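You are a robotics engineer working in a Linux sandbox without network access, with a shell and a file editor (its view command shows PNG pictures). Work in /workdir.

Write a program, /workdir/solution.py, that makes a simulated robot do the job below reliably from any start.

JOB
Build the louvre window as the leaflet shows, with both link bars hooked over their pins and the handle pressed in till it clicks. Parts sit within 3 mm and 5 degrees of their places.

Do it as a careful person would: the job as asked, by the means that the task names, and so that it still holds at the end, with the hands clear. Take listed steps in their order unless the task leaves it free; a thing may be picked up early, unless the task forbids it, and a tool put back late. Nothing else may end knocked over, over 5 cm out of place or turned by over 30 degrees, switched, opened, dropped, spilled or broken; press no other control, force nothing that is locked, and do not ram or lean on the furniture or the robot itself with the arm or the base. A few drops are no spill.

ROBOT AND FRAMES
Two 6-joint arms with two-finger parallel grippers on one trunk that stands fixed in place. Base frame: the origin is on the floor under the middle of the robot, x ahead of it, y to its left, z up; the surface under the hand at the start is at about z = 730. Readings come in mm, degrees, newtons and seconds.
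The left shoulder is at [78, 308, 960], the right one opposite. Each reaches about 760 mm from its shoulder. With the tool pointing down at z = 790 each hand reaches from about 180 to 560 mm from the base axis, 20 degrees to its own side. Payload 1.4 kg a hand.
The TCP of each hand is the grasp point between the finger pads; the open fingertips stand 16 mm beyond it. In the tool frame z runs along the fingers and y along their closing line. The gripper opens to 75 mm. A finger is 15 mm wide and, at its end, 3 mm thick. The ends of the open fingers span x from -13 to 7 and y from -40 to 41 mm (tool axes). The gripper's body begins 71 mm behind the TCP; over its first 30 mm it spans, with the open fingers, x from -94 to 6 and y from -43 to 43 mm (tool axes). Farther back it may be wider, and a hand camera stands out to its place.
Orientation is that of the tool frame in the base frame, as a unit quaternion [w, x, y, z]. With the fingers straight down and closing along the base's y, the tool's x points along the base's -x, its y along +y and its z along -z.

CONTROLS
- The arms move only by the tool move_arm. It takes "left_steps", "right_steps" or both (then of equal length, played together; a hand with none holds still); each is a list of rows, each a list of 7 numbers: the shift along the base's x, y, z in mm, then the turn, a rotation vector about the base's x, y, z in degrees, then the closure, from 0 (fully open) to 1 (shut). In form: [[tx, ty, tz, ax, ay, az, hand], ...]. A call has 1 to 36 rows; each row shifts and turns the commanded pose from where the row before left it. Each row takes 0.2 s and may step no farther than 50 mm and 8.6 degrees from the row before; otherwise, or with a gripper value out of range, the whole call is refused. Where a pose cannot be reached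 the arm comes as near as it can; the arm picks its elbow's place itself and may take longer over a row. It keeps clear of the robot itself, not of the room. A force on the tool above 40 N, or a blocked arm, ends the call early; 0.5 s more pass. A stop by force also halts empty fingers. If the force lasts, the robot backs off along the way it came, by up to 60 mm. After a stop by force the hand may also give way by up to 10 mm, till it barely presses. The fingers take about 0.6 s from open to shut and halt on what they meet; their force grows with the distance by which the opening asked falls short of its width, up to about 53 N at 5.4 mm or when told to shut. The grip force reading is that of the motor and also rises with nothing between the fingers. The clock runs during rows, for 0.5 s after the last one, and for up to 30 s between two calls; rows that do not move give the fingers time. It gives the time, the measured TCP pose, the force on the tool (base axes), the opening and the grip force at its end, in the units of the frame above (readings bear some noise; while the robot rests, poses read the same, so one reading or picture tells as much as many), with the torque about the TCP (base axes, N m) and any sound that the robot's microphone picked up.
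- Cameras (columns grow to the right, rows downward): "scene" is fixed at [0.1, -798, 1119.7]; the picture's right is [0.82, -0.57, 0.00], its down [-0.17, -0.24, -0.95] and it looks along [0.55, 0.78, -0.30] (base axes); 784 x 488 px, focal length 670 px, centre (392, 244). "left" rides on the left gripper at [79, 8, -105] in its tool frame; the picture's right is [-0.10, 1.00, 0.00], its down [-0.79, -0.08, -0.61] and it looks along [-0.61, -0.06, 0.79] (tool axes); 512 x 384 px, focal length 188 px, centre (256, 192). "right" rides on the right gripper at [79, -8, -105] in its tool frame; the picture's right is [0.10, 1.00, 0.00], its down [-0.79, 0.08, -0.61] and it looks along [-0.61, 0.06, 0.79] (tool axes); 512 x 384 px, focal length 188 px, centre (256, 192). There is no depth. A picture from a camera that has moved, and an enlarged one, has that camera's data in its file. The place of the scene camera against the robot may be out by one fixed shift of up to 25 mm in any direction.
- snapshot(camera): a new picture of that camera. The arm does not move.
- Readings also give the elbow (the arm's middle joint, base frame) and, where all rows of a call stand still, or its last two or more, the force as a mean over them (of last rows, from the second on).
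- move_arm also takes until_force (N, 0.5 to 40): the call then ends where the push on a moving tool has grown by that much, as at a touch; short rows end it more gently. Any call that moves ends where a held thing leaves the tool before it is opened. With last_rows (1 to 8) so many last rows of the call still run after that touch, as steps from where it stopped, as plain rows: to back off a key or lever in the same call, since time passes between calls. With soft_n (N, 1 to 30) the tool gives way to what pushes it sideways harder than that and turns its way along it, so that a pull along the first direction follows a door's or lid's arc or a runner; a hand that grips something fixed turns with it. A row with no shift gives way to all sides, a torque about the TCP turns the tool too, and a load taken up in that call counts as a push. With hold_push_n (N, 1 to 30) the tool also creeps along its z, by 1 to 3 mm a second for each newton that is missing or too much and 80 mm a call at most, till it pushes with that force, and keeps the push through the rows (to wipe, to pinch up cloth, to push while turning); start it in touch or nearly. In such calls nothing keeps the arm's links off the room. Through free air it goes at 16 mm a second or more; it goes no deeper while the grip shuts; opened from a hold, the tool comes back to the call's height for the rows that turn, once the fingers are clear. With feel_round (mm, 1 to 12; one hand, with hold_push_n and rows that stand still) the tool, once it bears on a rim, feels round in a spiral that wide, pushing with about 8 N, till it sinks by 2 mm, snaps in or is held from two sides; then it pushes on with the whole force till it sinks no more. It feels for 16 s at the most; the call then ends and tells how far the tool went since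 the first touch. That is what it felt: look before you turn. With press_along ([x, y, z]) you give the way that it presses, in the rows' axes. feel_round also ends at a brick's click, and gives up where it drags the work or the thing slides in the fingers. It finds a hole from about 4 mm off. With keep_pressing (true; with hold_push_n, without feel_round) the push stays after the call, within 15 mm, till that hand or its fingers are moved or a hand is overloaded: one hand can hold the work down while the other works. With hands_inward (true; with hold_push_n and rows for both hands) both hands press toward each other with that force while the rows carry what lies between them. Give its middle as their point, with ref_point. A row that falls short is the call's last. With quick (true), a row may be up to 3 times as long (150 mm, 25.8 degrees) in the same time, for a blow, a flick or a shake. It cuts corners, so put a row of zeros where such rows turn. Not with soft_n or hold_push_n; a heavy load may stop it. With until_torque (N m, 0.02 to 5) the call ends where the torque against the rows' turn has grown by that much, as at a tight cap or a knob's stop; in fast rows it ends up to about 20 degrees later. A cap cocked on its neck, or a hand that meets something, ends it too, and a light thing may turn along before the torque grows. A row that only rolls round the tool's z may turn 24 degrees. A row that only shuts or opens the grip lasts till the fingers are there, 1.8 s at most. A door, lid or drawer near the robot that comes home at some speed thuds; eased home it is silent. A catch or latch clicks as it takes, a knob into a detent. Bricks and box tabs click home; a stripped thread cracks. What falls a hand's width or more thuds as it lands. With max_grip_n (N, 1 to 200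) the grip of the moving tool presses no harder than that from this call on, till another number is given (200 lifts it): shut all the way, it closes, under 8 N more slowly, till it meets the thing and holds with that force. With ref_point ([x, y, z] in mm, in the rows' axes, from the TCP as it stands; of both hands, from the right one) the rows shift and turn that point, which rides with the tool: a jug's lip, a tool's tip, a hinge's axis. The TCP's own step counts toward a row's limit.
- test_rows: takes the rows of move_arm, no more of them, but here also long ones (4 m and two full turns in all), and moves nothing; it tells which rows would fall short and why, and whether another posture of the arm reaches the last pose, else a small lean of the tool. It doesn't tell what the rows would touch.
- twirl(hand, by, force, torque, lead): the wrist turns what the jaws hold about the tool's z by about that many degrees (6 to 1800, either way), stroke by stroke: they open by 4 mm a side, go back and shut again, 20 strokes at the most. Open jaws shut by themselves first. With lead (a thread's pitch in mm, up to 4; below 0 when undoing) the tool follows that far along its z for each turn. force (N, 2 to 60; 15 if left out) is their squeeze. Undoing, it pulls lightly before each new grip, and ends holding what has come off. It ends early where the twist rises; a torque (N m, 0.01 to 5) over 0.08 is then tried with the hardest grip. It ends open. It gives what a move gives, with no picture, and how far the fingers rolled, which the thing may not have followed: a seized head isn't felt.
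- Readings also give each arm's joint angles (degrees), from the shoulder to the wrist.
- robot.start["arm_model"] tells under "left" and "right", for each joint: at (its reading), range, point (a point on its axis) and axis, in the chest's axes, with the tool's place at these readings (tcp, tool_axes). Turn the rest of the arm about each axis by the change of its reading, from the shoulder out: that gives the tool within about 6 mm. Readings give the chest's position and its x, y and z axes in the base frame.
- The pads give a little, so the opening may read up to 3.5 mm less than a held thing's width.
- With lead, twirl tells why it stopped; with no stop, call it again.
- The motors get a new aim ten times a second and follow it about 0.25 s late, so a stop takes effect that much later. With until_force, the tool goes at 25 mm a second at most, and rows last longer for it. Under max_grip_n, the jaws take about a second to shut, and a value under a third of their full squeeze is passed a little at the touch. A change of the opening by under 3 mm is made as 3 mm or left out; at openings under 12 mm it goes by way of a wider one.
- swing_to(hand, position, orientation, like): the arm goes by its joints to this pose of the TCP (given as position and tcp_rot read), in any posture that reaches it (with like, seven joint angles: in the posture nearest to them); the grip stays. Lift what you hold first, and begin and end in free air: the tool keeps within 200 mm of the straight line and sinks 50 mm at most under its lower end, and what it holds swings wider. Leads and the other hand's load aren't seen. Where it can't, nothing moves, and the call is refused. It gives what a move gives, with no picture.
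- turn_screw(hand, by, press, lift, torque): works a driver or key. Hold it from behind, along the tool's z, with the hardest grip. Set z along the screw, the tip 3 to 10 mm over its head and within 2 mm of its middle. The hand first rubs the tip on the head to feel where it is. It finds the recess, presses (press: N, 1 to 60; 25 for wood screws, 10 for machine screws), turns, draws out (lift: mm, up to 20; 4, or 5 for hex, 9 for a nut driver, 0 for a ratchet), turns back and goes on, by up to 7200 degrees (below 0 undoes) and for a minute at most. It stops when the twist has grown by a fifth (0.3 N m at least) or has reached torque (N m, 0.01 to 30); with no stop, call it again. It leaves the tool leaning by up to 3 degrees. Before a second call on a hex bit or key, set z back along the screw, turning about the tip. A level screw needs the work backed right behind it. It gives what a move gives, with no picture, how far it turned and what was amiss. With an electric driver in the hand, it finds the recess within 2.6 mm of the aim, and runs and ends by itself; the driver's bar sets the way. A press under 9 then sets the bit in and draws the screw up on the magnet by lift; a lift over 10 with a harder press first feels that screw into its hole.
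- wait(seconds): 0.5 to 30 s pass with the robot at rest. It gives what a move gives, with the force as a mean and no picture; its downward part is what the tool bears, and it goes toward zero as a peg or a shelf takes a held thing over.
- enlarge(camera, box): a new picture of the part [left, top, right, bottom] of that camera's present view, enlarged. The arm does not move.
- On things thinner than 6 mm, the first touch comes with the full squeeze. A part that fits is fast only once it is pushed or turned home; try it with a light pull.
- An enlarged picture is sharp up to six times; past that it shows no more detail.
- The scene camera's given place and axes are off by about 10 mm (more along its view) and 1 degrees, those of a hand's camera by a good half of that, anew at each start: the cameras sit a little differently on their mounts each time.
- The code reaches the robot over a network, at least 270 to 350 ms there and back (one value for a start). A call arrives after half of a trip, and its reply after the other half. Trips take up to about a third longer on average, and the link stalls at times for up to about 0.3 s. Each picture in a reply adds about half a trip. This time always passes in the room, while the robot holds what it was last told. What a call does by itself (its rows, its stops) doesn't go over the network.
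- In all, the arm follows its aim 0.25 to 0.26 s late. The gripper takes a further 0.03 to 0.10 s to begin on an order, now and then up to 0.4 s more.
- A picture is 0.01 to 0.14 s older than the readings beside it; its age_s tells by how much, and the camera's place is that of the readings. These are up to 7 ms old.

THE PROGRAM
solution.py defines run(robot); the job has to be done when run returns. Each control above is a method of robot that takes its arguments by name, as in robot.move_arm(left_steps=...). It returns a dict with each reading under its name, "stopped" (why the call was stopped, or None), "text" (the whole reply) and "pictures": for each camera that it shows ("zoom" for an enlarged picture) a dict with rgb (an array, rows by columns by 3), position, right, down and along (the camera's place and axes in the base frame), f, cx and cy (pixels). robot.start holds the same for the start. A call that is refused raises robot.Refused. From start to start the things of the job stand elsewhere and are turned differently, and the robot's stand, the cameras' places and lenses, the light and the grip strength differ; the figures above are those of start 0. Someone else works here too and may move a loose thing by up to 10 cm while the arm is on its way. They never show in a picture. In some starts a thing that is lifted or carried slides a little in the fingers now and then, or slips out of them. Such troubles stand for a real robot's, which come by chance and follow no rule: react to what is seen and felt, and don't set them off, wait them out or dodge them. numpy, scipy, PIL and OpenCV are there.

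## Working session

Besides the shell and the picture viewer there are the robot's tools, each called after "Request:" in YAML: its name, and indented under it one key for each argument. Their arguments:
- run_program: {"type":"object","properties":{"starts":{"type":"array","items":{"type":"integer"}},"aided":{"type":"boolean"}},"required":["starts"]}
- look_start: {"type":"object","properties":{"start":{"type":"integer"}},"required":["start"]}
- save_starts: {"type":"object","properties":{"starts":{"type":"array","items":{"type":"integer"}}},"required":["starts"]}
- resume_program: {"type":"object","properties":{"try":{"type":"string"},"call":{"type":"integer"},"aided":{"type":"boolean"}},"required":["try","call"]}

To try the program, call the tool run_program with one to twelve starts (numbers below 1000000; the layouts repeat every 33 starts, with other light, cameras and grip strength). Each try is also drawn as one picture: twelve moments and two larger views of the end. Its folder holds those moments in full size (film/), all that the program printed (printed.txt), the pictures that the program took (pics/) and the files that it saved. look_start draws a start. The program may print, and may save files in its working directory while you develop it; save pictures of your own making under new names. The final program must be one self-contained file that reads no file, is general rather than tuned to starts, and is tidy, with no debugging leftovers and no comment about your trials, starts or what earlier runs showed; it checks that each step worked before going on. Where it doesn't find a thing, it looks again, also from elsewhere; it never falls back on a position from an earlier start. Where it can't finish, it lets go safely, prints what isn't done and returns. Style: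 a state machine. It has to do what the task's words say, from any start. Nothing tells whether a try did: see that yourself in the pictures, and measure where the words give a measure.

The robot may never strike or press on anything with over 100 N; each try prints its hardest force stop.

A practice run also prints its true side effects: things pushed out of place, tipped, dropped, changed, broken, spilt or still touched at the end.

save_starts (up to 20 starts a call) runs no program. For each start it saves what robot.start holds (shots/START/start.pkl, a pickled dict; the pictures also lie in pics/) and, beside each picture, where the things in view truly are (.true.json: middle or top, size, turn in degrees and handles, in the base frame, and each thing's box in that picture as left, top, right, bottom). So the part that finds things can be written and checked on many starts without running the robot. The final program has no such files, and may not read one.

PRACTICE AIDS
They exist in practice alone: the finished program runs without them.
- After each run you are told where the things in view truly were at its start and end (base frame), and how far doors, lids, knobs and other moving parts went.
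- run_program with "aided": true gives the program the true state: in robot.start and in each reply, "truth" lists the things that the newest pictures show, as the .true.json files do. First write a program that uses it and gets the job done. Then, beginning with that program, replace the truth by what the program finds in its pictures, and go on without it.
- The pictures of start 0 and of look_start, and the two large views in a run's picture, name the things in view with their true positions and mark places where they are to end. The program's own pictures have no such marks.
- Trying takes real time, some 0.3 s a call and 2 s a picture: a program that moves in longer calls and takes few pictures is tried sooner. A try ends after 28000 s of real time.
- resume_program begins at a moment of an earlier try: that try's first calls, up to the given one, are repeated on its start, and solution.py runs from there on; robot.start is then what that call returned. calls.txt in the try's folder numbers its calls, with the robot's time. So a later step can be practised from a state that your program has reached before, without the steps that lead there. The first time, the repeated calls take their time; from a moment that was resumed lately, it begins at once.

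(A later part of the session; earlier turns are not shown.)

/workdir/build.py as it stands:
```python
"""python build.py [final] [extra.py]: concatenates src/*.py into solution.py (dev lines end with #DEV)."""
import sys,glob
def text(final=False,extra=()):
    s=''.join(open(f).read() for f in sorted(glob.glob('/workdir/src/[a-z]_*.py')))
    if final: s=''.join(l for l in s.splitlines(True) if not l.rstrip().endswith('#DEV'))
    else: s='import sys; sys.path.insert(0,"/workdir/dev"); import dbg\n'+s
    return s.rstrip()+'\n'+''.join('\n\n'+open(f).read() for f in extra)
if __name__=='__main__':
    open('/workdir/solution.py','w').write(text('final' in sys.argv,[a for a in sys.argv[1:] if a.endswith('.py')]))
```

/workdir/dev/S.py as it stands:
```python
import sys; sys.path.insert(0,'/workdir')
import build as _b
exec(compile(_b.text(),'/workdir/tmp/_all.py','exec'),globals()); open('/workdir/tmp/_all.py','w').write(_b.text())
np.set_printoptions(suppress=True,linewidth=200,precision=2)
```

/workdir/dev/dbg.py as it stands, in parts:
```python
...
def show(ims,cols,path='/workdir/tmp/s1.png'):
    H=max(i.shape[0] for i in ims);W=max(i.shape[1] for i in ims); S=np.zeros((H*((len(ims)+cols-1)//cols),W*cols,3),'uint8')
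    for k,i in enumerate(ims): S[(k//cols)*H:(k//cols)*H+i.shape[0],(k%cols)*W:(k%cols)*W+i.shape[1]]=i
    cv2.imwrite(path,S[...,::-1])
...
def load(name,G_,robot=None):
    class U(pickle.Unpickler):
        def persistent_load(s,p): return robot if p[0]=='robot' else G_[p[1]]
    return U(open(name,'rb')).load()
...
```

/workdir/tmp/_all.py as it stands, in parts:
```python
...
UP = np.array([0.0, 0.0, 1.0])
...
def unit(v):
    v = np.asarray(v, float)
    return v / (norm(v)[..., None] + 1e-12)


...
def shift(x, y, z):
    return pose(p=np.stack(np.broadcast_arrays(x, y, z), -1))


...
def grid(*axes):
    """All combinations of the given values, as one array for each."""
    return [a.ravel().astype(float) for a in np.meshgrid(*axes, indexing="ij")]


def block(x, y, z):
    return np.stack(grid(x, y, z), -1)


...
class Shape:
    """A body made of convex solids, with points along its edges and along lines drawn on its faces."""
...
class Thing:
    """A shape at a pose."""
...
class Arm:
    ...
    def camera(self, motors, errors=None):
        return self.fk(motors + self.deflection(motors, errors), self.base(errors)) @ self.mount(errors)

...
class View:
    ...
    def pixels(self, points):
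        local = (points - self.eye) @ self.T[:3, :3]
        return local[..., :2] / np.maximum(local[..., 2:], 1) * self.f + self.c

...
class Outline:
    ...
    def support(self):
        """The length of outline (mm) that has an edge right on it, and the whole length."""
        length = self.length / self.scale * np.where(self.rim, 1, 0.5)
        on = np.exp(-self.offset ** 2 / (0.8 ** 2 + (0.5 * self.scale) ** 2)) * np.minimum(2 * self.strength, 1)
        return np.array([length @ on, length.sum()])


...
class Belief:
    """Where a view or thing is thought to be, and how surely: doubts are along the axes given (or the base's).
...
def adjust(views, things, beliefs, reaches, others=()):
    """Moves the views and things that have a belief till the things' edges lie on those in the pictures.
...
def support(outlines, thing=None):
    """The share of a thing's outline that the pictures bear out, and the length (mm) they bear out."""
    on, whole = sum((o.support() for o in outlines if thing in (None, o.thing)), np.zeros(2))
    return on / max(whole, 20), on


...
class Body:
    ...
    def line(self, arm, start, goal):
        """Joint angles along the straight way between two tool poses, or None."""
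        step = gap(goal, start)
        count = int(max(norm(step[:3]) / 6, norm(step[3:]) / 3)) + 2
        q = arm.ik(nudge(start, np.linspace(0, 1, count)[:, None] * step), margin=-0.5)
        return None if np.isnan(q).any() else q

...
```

View /workdir/tmp/s1.png

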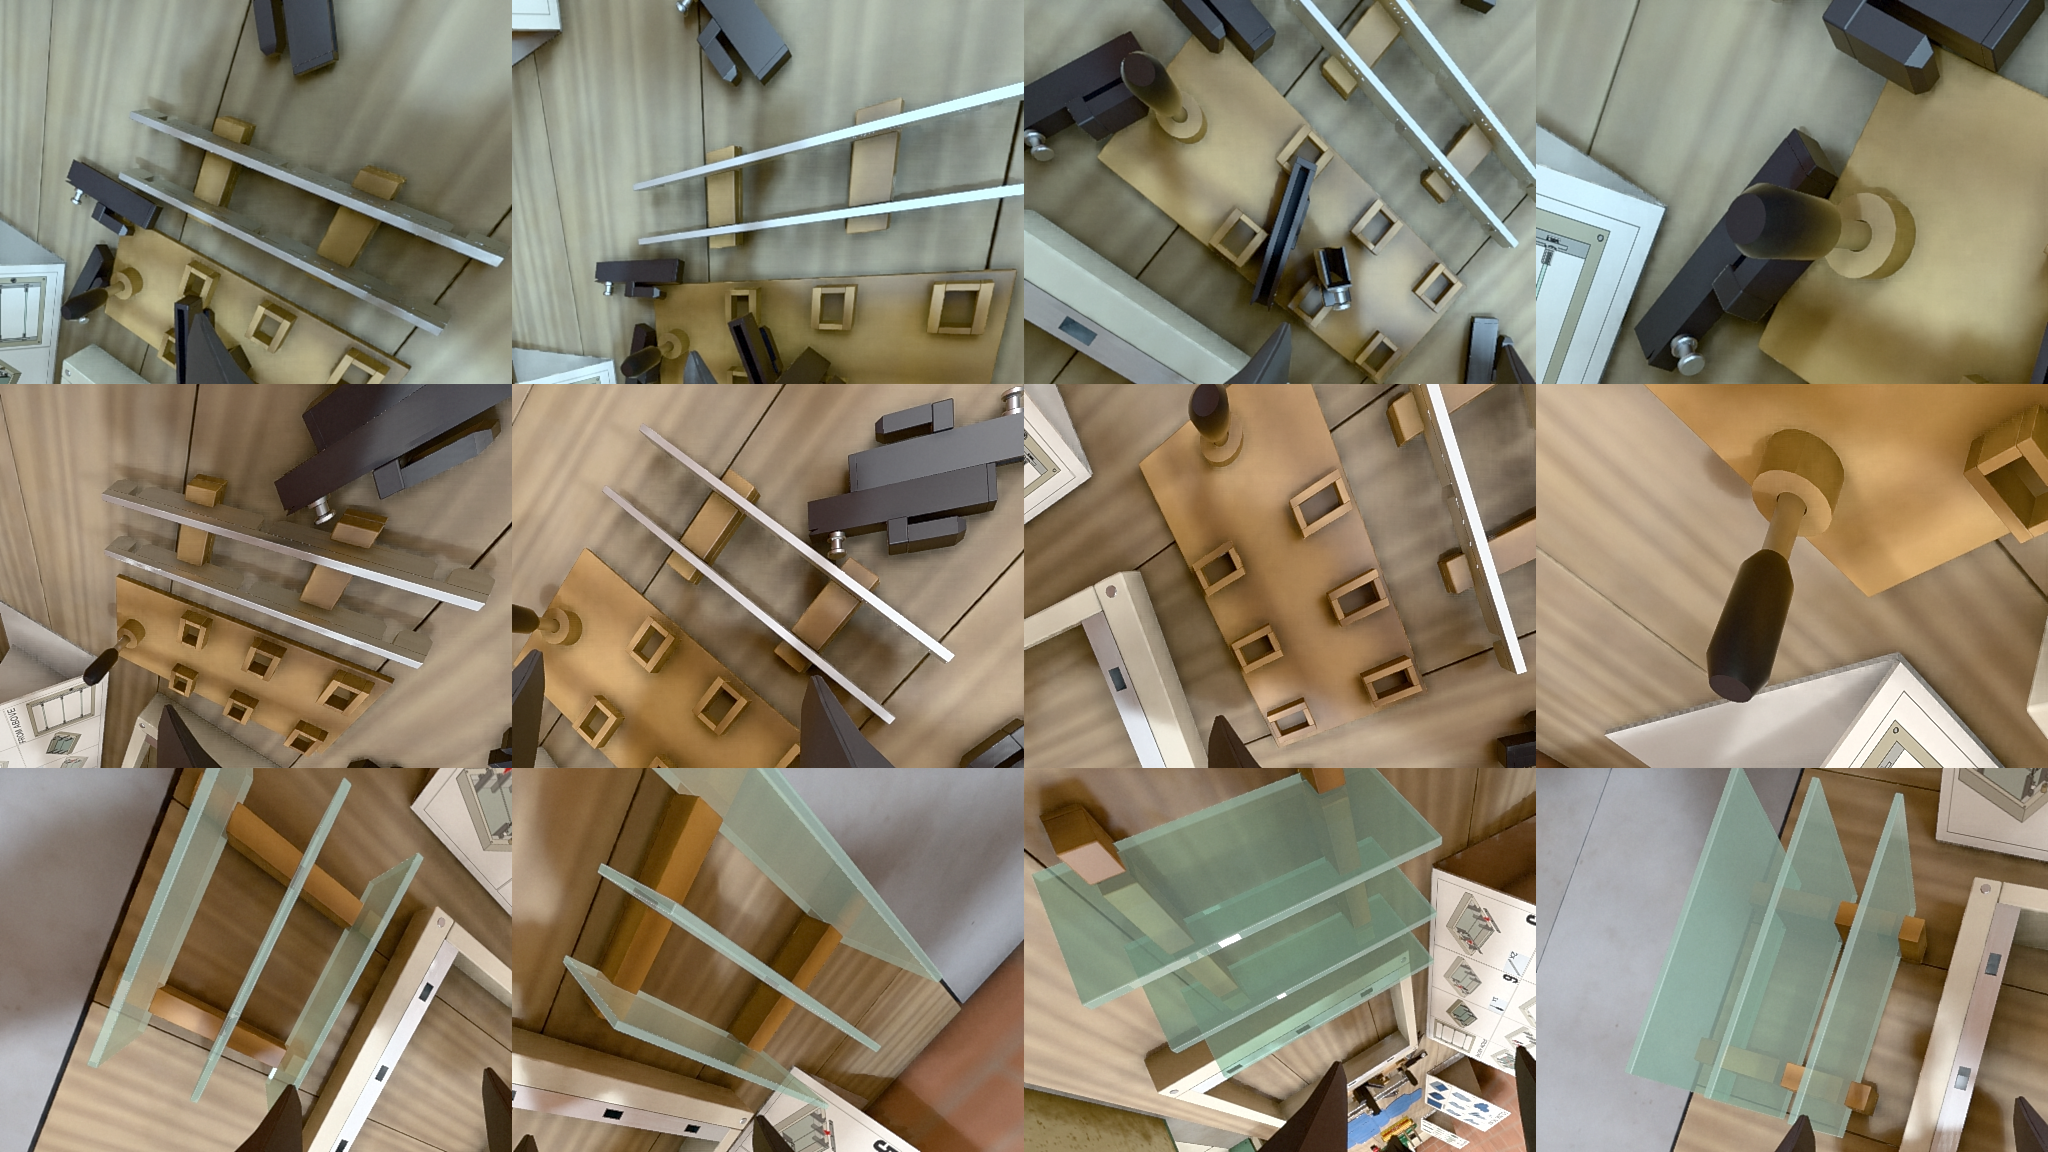

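```bash
cd /workdir && cat > dev/ortho.py <<'EOF'
import numpy as np, cv2
def ortho(G,v,o,ex,ey,ra,rb,R=3,step=10,gam=.7,text=''):
    a,b=np.meshgrid(np.arange(ra[0],ra[1],1/R),np.arange(rb[1],rb[0],-1/R))
    P=np.array(o,float)+a[...,None]*np.array(ex,float)+b[...,None]*np.array(ey,float)
    px=v.pixels(P); im=cv2.remap(v.rgb,px[...,0].astype('f4'),px[...,1].astype('f4'),cv2.INTER_CUBIC)
    im=(255*(im/255.)**gam).astype('uint8'); ov=im.copy()
    for t in range(int(np.ceil(ra[0]/step))*step,int(ra[1]),step):
        x=int(round((t-ra[0])*R)); cv2.line(ov,(x,0),(x,len(im)),(255,0,0) if t%(5*step)==0 else (0,0,255),1)
    for t in range(int(np.ceil(rb[0]/step))*step,int(rb[1]),step):
        y=int(round((rb[1]-t)*R)); cv2.line(ov,(0,y),(im.shape[1],y),(255,0,0) if t%(5*step)==0 else (0,0,255),1)
    im=cv2.addWeighted(im,.75,ov,.25,0)
    for t in range(int(np.ceil(ra[0]/step/5))*step*5,int(ra[1]),step*5): cv2.putText(im,str(t),(int((t-ra[0])*R)+2,len(im)-4),0,.4,(255,255,0),1)
    for t in range(int(np.ceil(rb[0]/step/5))*step*5,int(rb[1]),step*5): cv2.putText(im,str(t),(2,int((rb[1]-t)*R)-2),0,.4,(255,255,0),1)
    cv2.putText(im,text,(40,14),0,.5,(255,255,255),1); return im
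EOF
cat > tmp/u12.py <<'EOF'
import sys,time; sys.path.insert(0,'dev')
from S import *
import S as SS
from ortho import ortho
ims=[]
Sc,views,truth=dbg.load(f'tmp/d7.pkl',vars(SS))
for t in truth:
    if t['name'] in('link bar','louvre handle','glass slat'): print(t['name'],t['centre'],t['yaw'],t['tilt'])
h=[t for t in truth if t['name']=='louvre handle'][0]['centre']
off=Sc.frame.T[:3,3]-[393,46,730]
for k in (15,19,23):
    v=views[k]; v.T=v.arm.camera(v.motors); print(v.eye-h)
    for z in(736,750): ims.append(ortho(SS,v,[h[0]+off[0],h[1]+off[1],z],[1,0,0],[0,1,0],(-220,50),(-160,70),3,text=f'{k} z{z}'))
dbg.show(ims,2)
EOF
python tmp/u12.py
```

```text
glass slat [462.0, 350.0, 786.0] 0.0 0
glass slat [462.0, 295.0, 786.0] 0.0 0
glass slat [462.0, 240.0, 786.0] 0.0 0
link bar [462.0, -297.0, 748.0] -90.0 0
link bar [462.0, -337.0, 748.0] -90.0 0
louvre handle [554.0, -207.0, 776.0] 90.0 0
[-147.29 -265.99  199.77]
[-186.87 -104.74  254.12]
[-72.82   1.38 267.15]
```

View /workdir/tmp/s1.png

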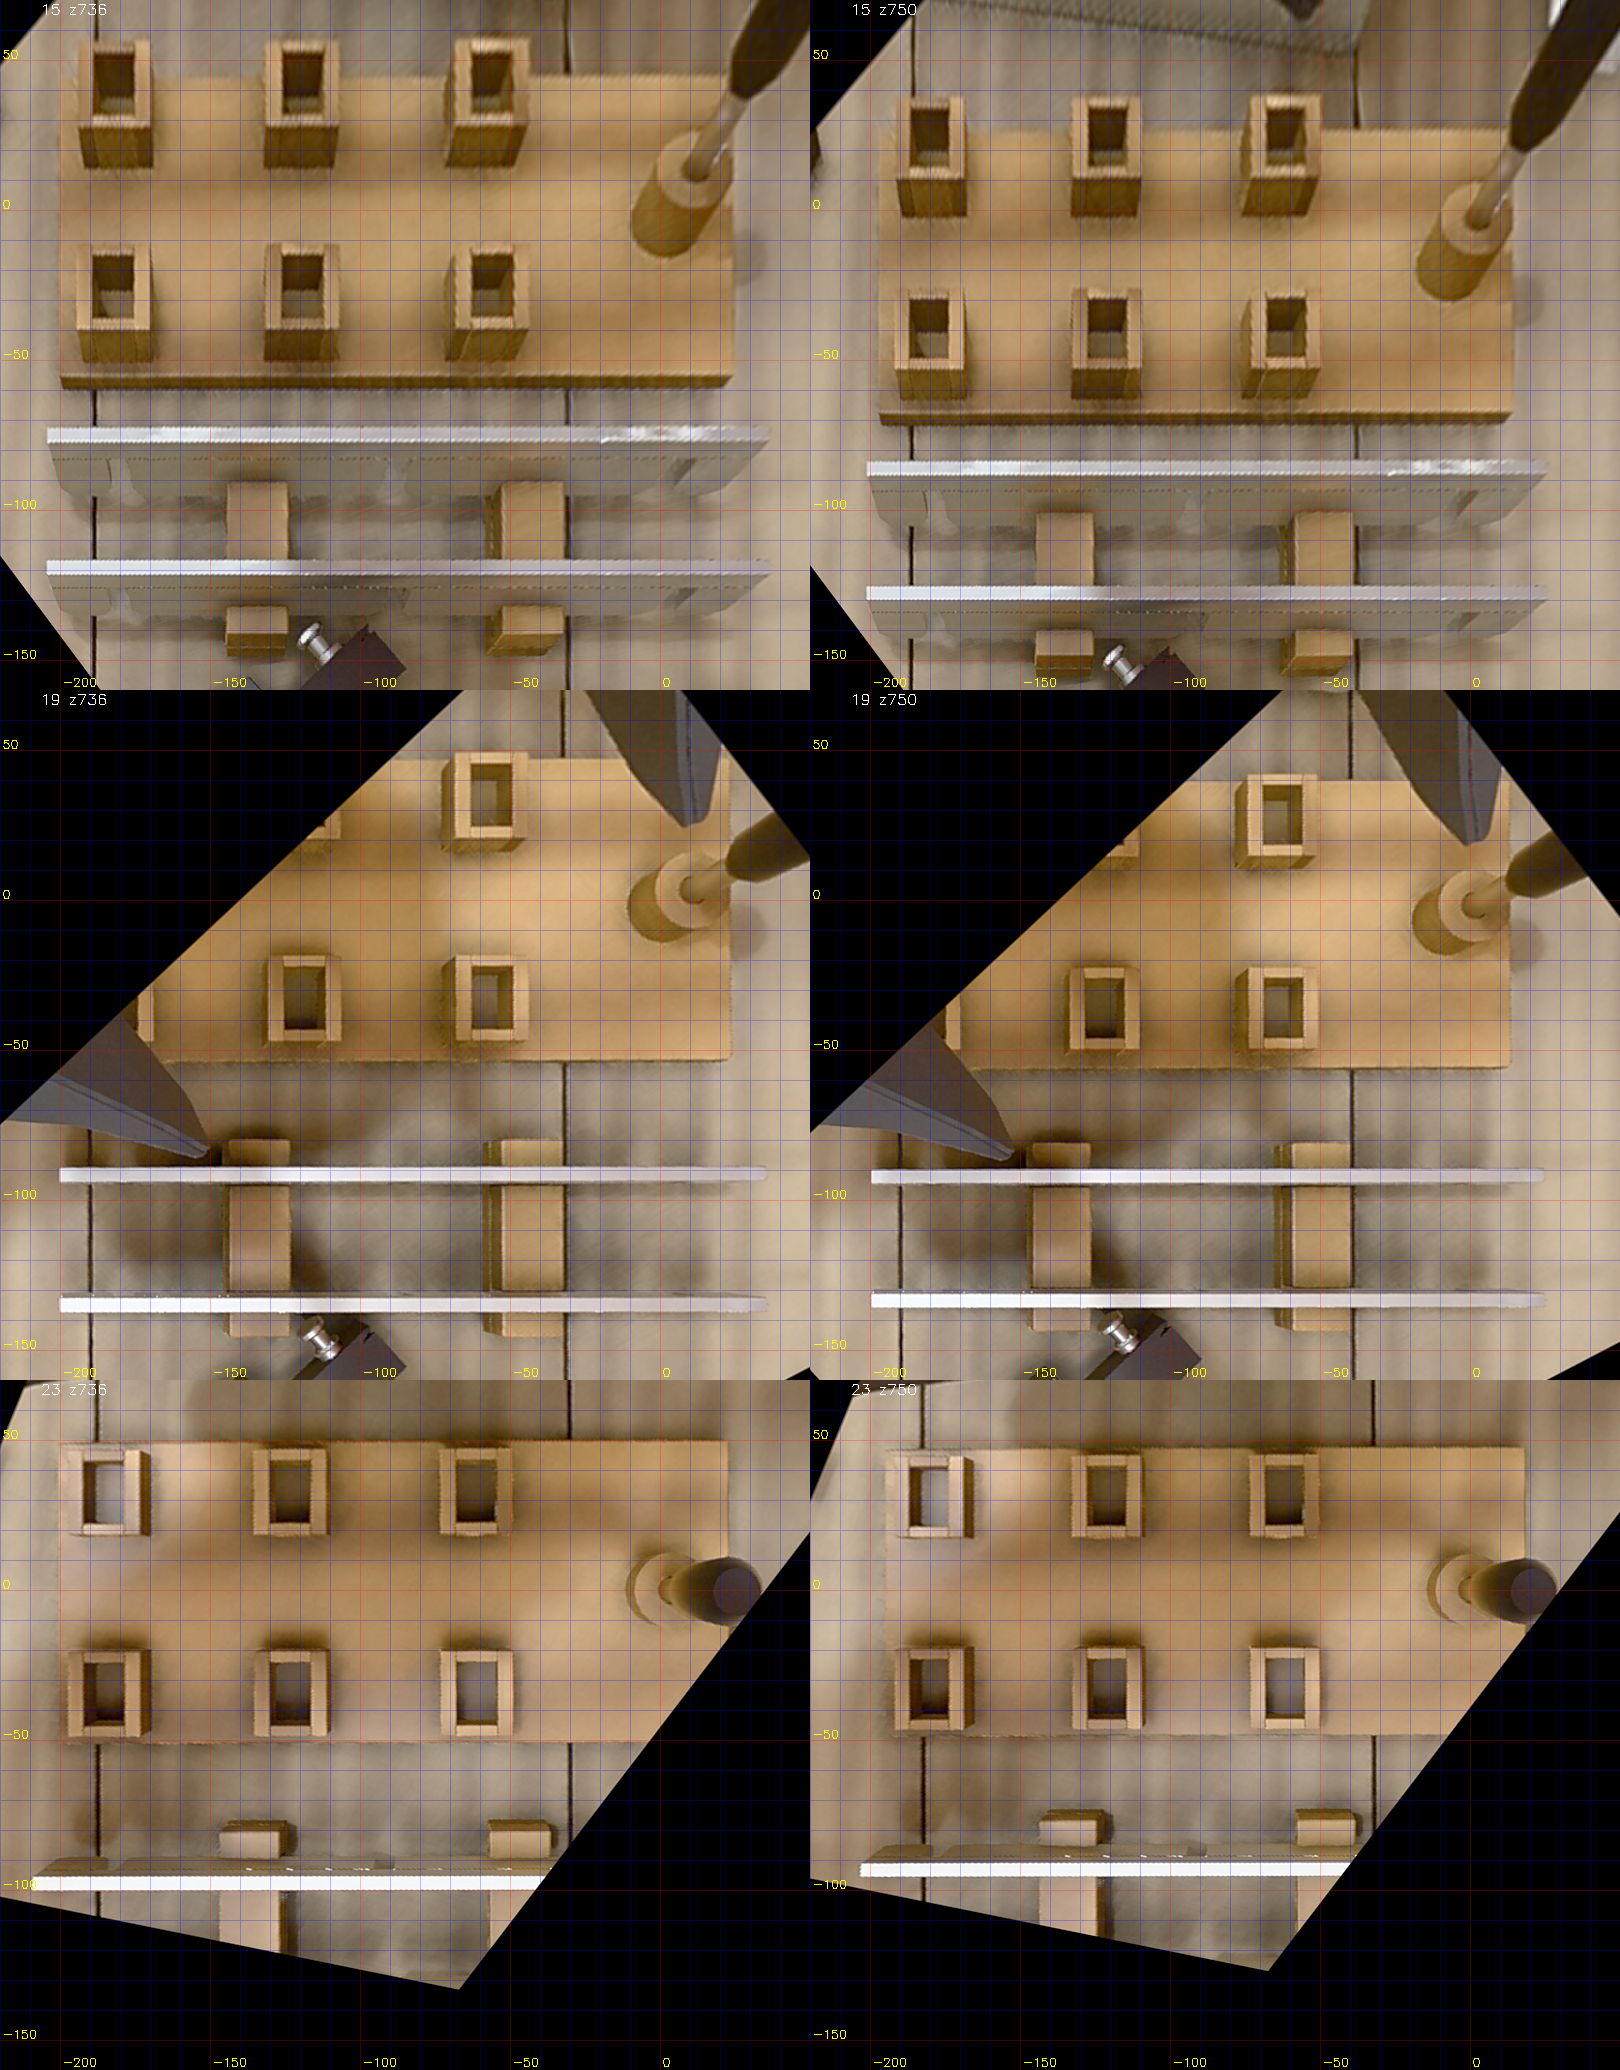

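```bash
cd /workdir && cat > tmp/u13.py <<'EOF'
import sys,time; sys.path.insert(0,'dev')
from S import *
import S as SS
from ortho import ortho
ims=[]
BT=Shape([block((-108,108),(-2,2),(23,24))],4)
for st in (7,22,4):
    Sc,views,truth=dbg.load(f'tmp/d{st}.pkl',vars(SS))
    b=[t for t in truth if t['name']=='link bar']; v=views[15]; v.T=v.arm.camera(v.motors)
    th=[Thing(BT,shift(*t['centre'][:2],736)) for t in b[:2]]
    o=adjust([v],th,[Belief(v,[5,5,5,.3,.3,.3])],(6,6,4,3,2,2,1)); print(support(o),v.eye-th[1].centre,v.f)
    ims.append(ortho(SS,v,th[1].T[:3,3]+[0,-2,0],[1,0,0],[0,0,1],(-115,115),(-10,32),8,5,gam=1,text=str(st)))
dbg.show(ims,1)
ims=[]
for st in (7,22,4,32):
    Sc,views,truth=dbg.load(f'tmp/d{st}.pkl',vars(SS))
    h=np.array([t for t in truth if t['name']=='louvre handle'][0]['centre']); v=views[27]; v.T=v.arm.camera(v.motors)
    d=unit(np.cross(UP,v.eye-h)); print(v.eye-h)
    ims.append(ortho(SS,v,[h[0],h[1],736],d,[0,0,1],(-25,25),(-20,100),8,5,text=str(st)))
dbg.show(ims,4,'tmp/s2.png')
EOF
python tmp/u13.py
```

```text
(np.float64(0.48233224361565075), np.float64(541.1902078614964)) [ -57.19 -136.12  217.22] 362.7
(np.float64(0.5161842038652791), np.float64(598.3266860867654)) [  26.14 -190.89  204.77] 376.0
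(np.float64(0.8557591731426923), np.float64(957.666249758269)) [  18.98 -173.54  210.04] 419.7
[-214.83 -113.53  180.49]
[-183.86 -128.42  192.74]
[-203.72  -97.43  178.77]
[-132.49  -40.22  254.37]
```

View /workdir/tmp/s1.png

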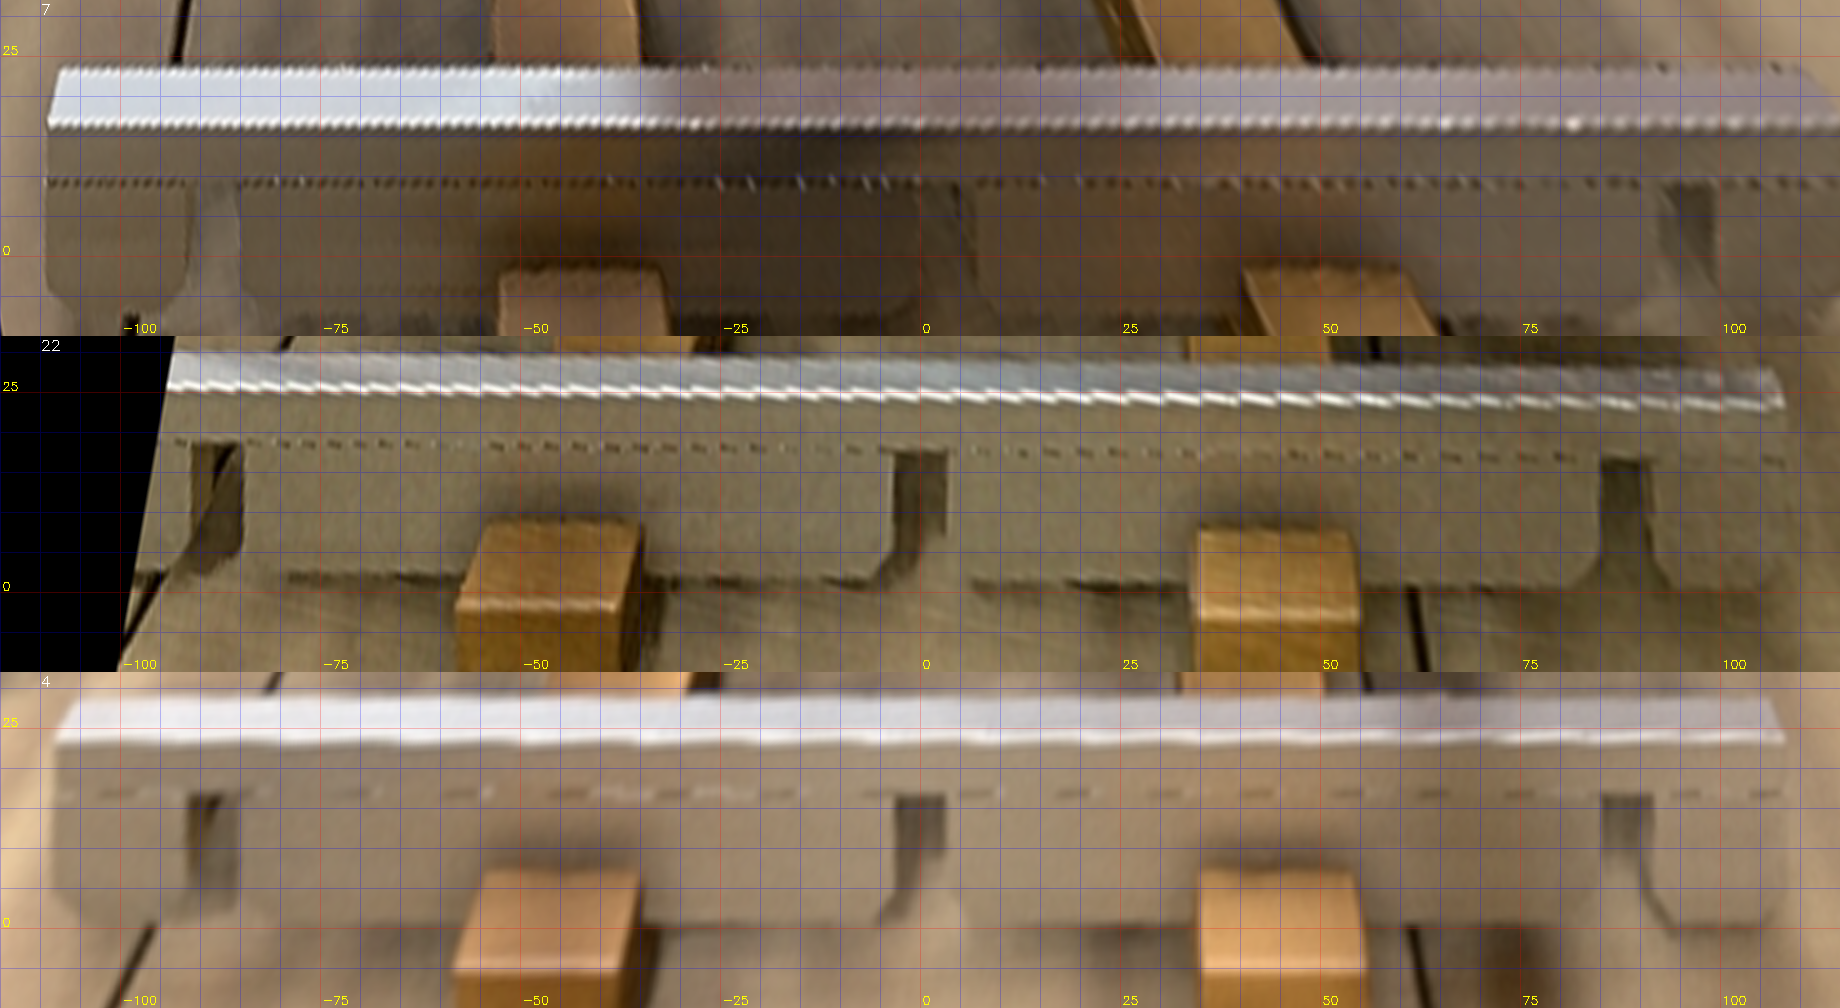

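View /workdir/tmp/s2.png

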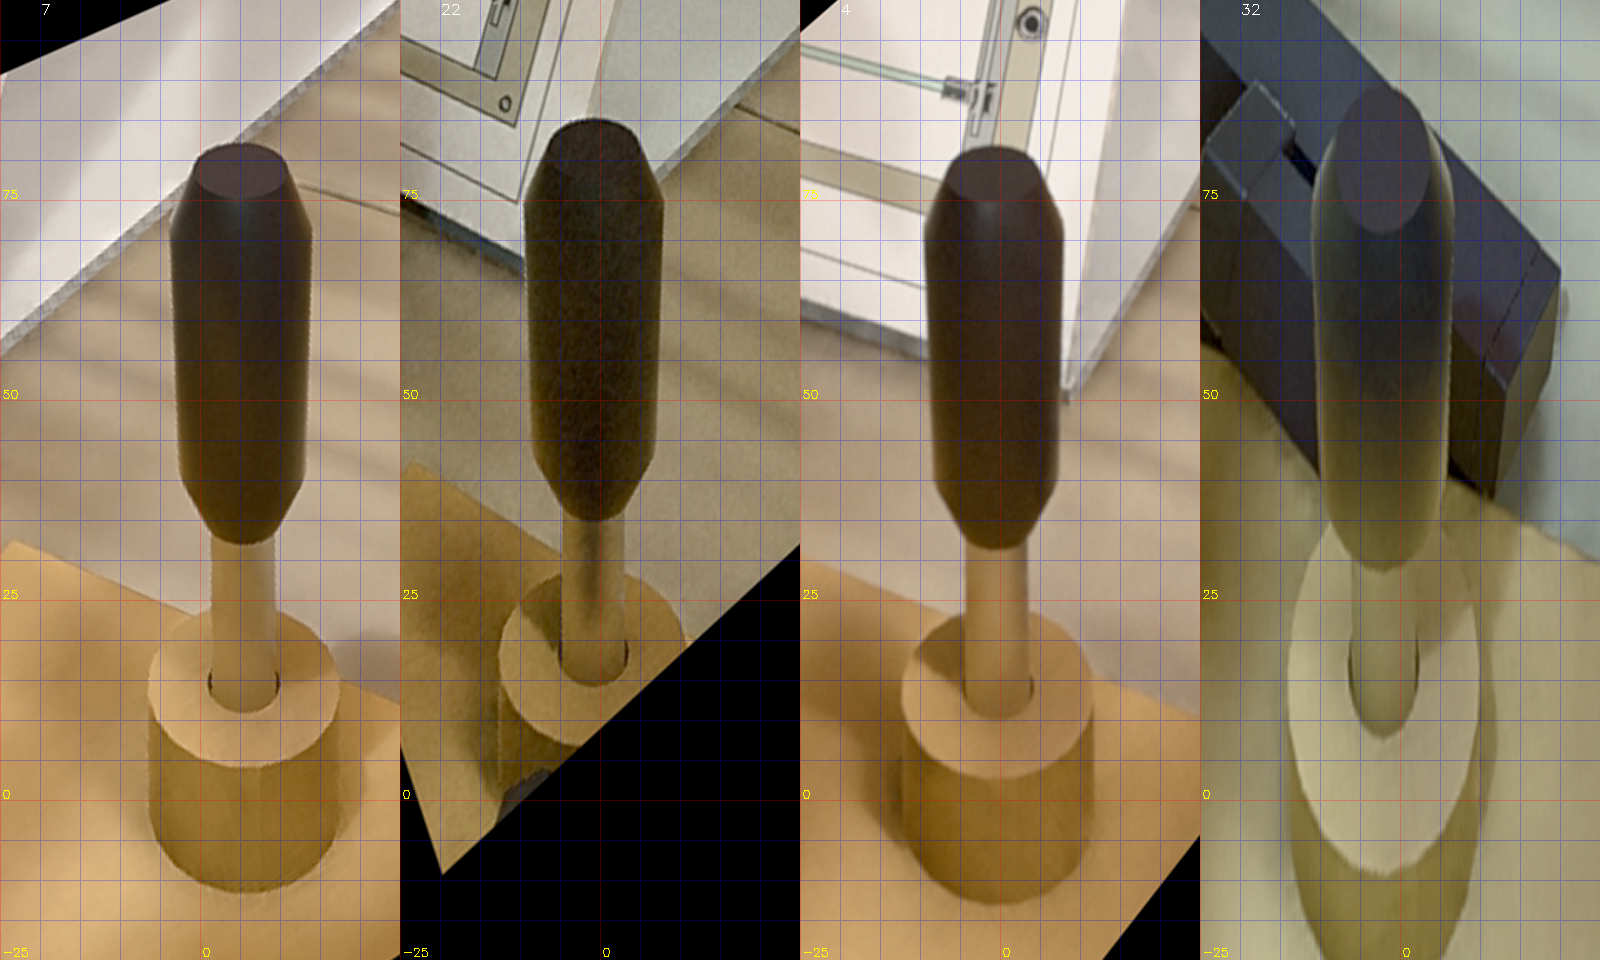

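```bash
cd /workdir
cat > tmp/u14.py <<'EOF'
import json,glob,numpy as np,cv2
im=np.full((1000,1800,3),255,'uint8')
for s in range(33):
    T={}
    for f in glob.glob(f'shots/{s}/**/*.true.json',recursive=True):
        d=json.load(open(f)); d=d if isinstance(d,list) else d.get('things',d)
        for t in d: T[t['name'],tuple(t.get('centre',[]))]=t
    T=list(T.values()); h=[t for t in T if t['name']=='louvre handle']; c=[t for t in T if t['name']=='slat clip']; fr=[t for t in T if t['name']=='louvre frame']
    for t in c:
        x,y,z=t['centre']; col=(0,0,0) if z<742 else (0,0,255) if t['tilt']>80 else (255,0,0)
        cv2.circle(im,(int(100-y),int(900-x)),5,col,-1)
        if h: cv2.circle(im,(int(1200-y+h[0]['centre'][1]),int(500-x+h[0]['centre'][0]-92)),5,col,-1)
    if h: cv2.rectangle(im,(int(100-h[0]['centre'][1]-3),int(900-h[0]['centre'][0]+92-3)),(int(100-h[0]['centre'][1]+3),int(900-h[0]['centre'][0]+92+3)),(0,160,0),1)
for r in(400,536,700): cv2.circle(im,(400,840),r,(200,200,200),1)
cv2.rectangle(im,(1150,385),(1250,608),(0,160,0),1)
for k in range(0,900,100): cv2.putText(im,str(k),(5,900-k),0,.4,(0,0,0)); cv2.putText(im,str(-k),(100+k,990),0,.4,(0,0,0)); cv2.putText(im,str(300-k),(900+k,990),0,.4,(0,0,0)); cv2.putText(im,str(400-k),(1750,100+k),0,.4,(0,0,0))
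cv2.imwrite('tmp/s1.png',cv2.resize(im,None,fx=.7,fy=.7,interpolation=cv2.INTER_AREA))
EOF
python tmp/u14.py
```

```text
(no output)
```

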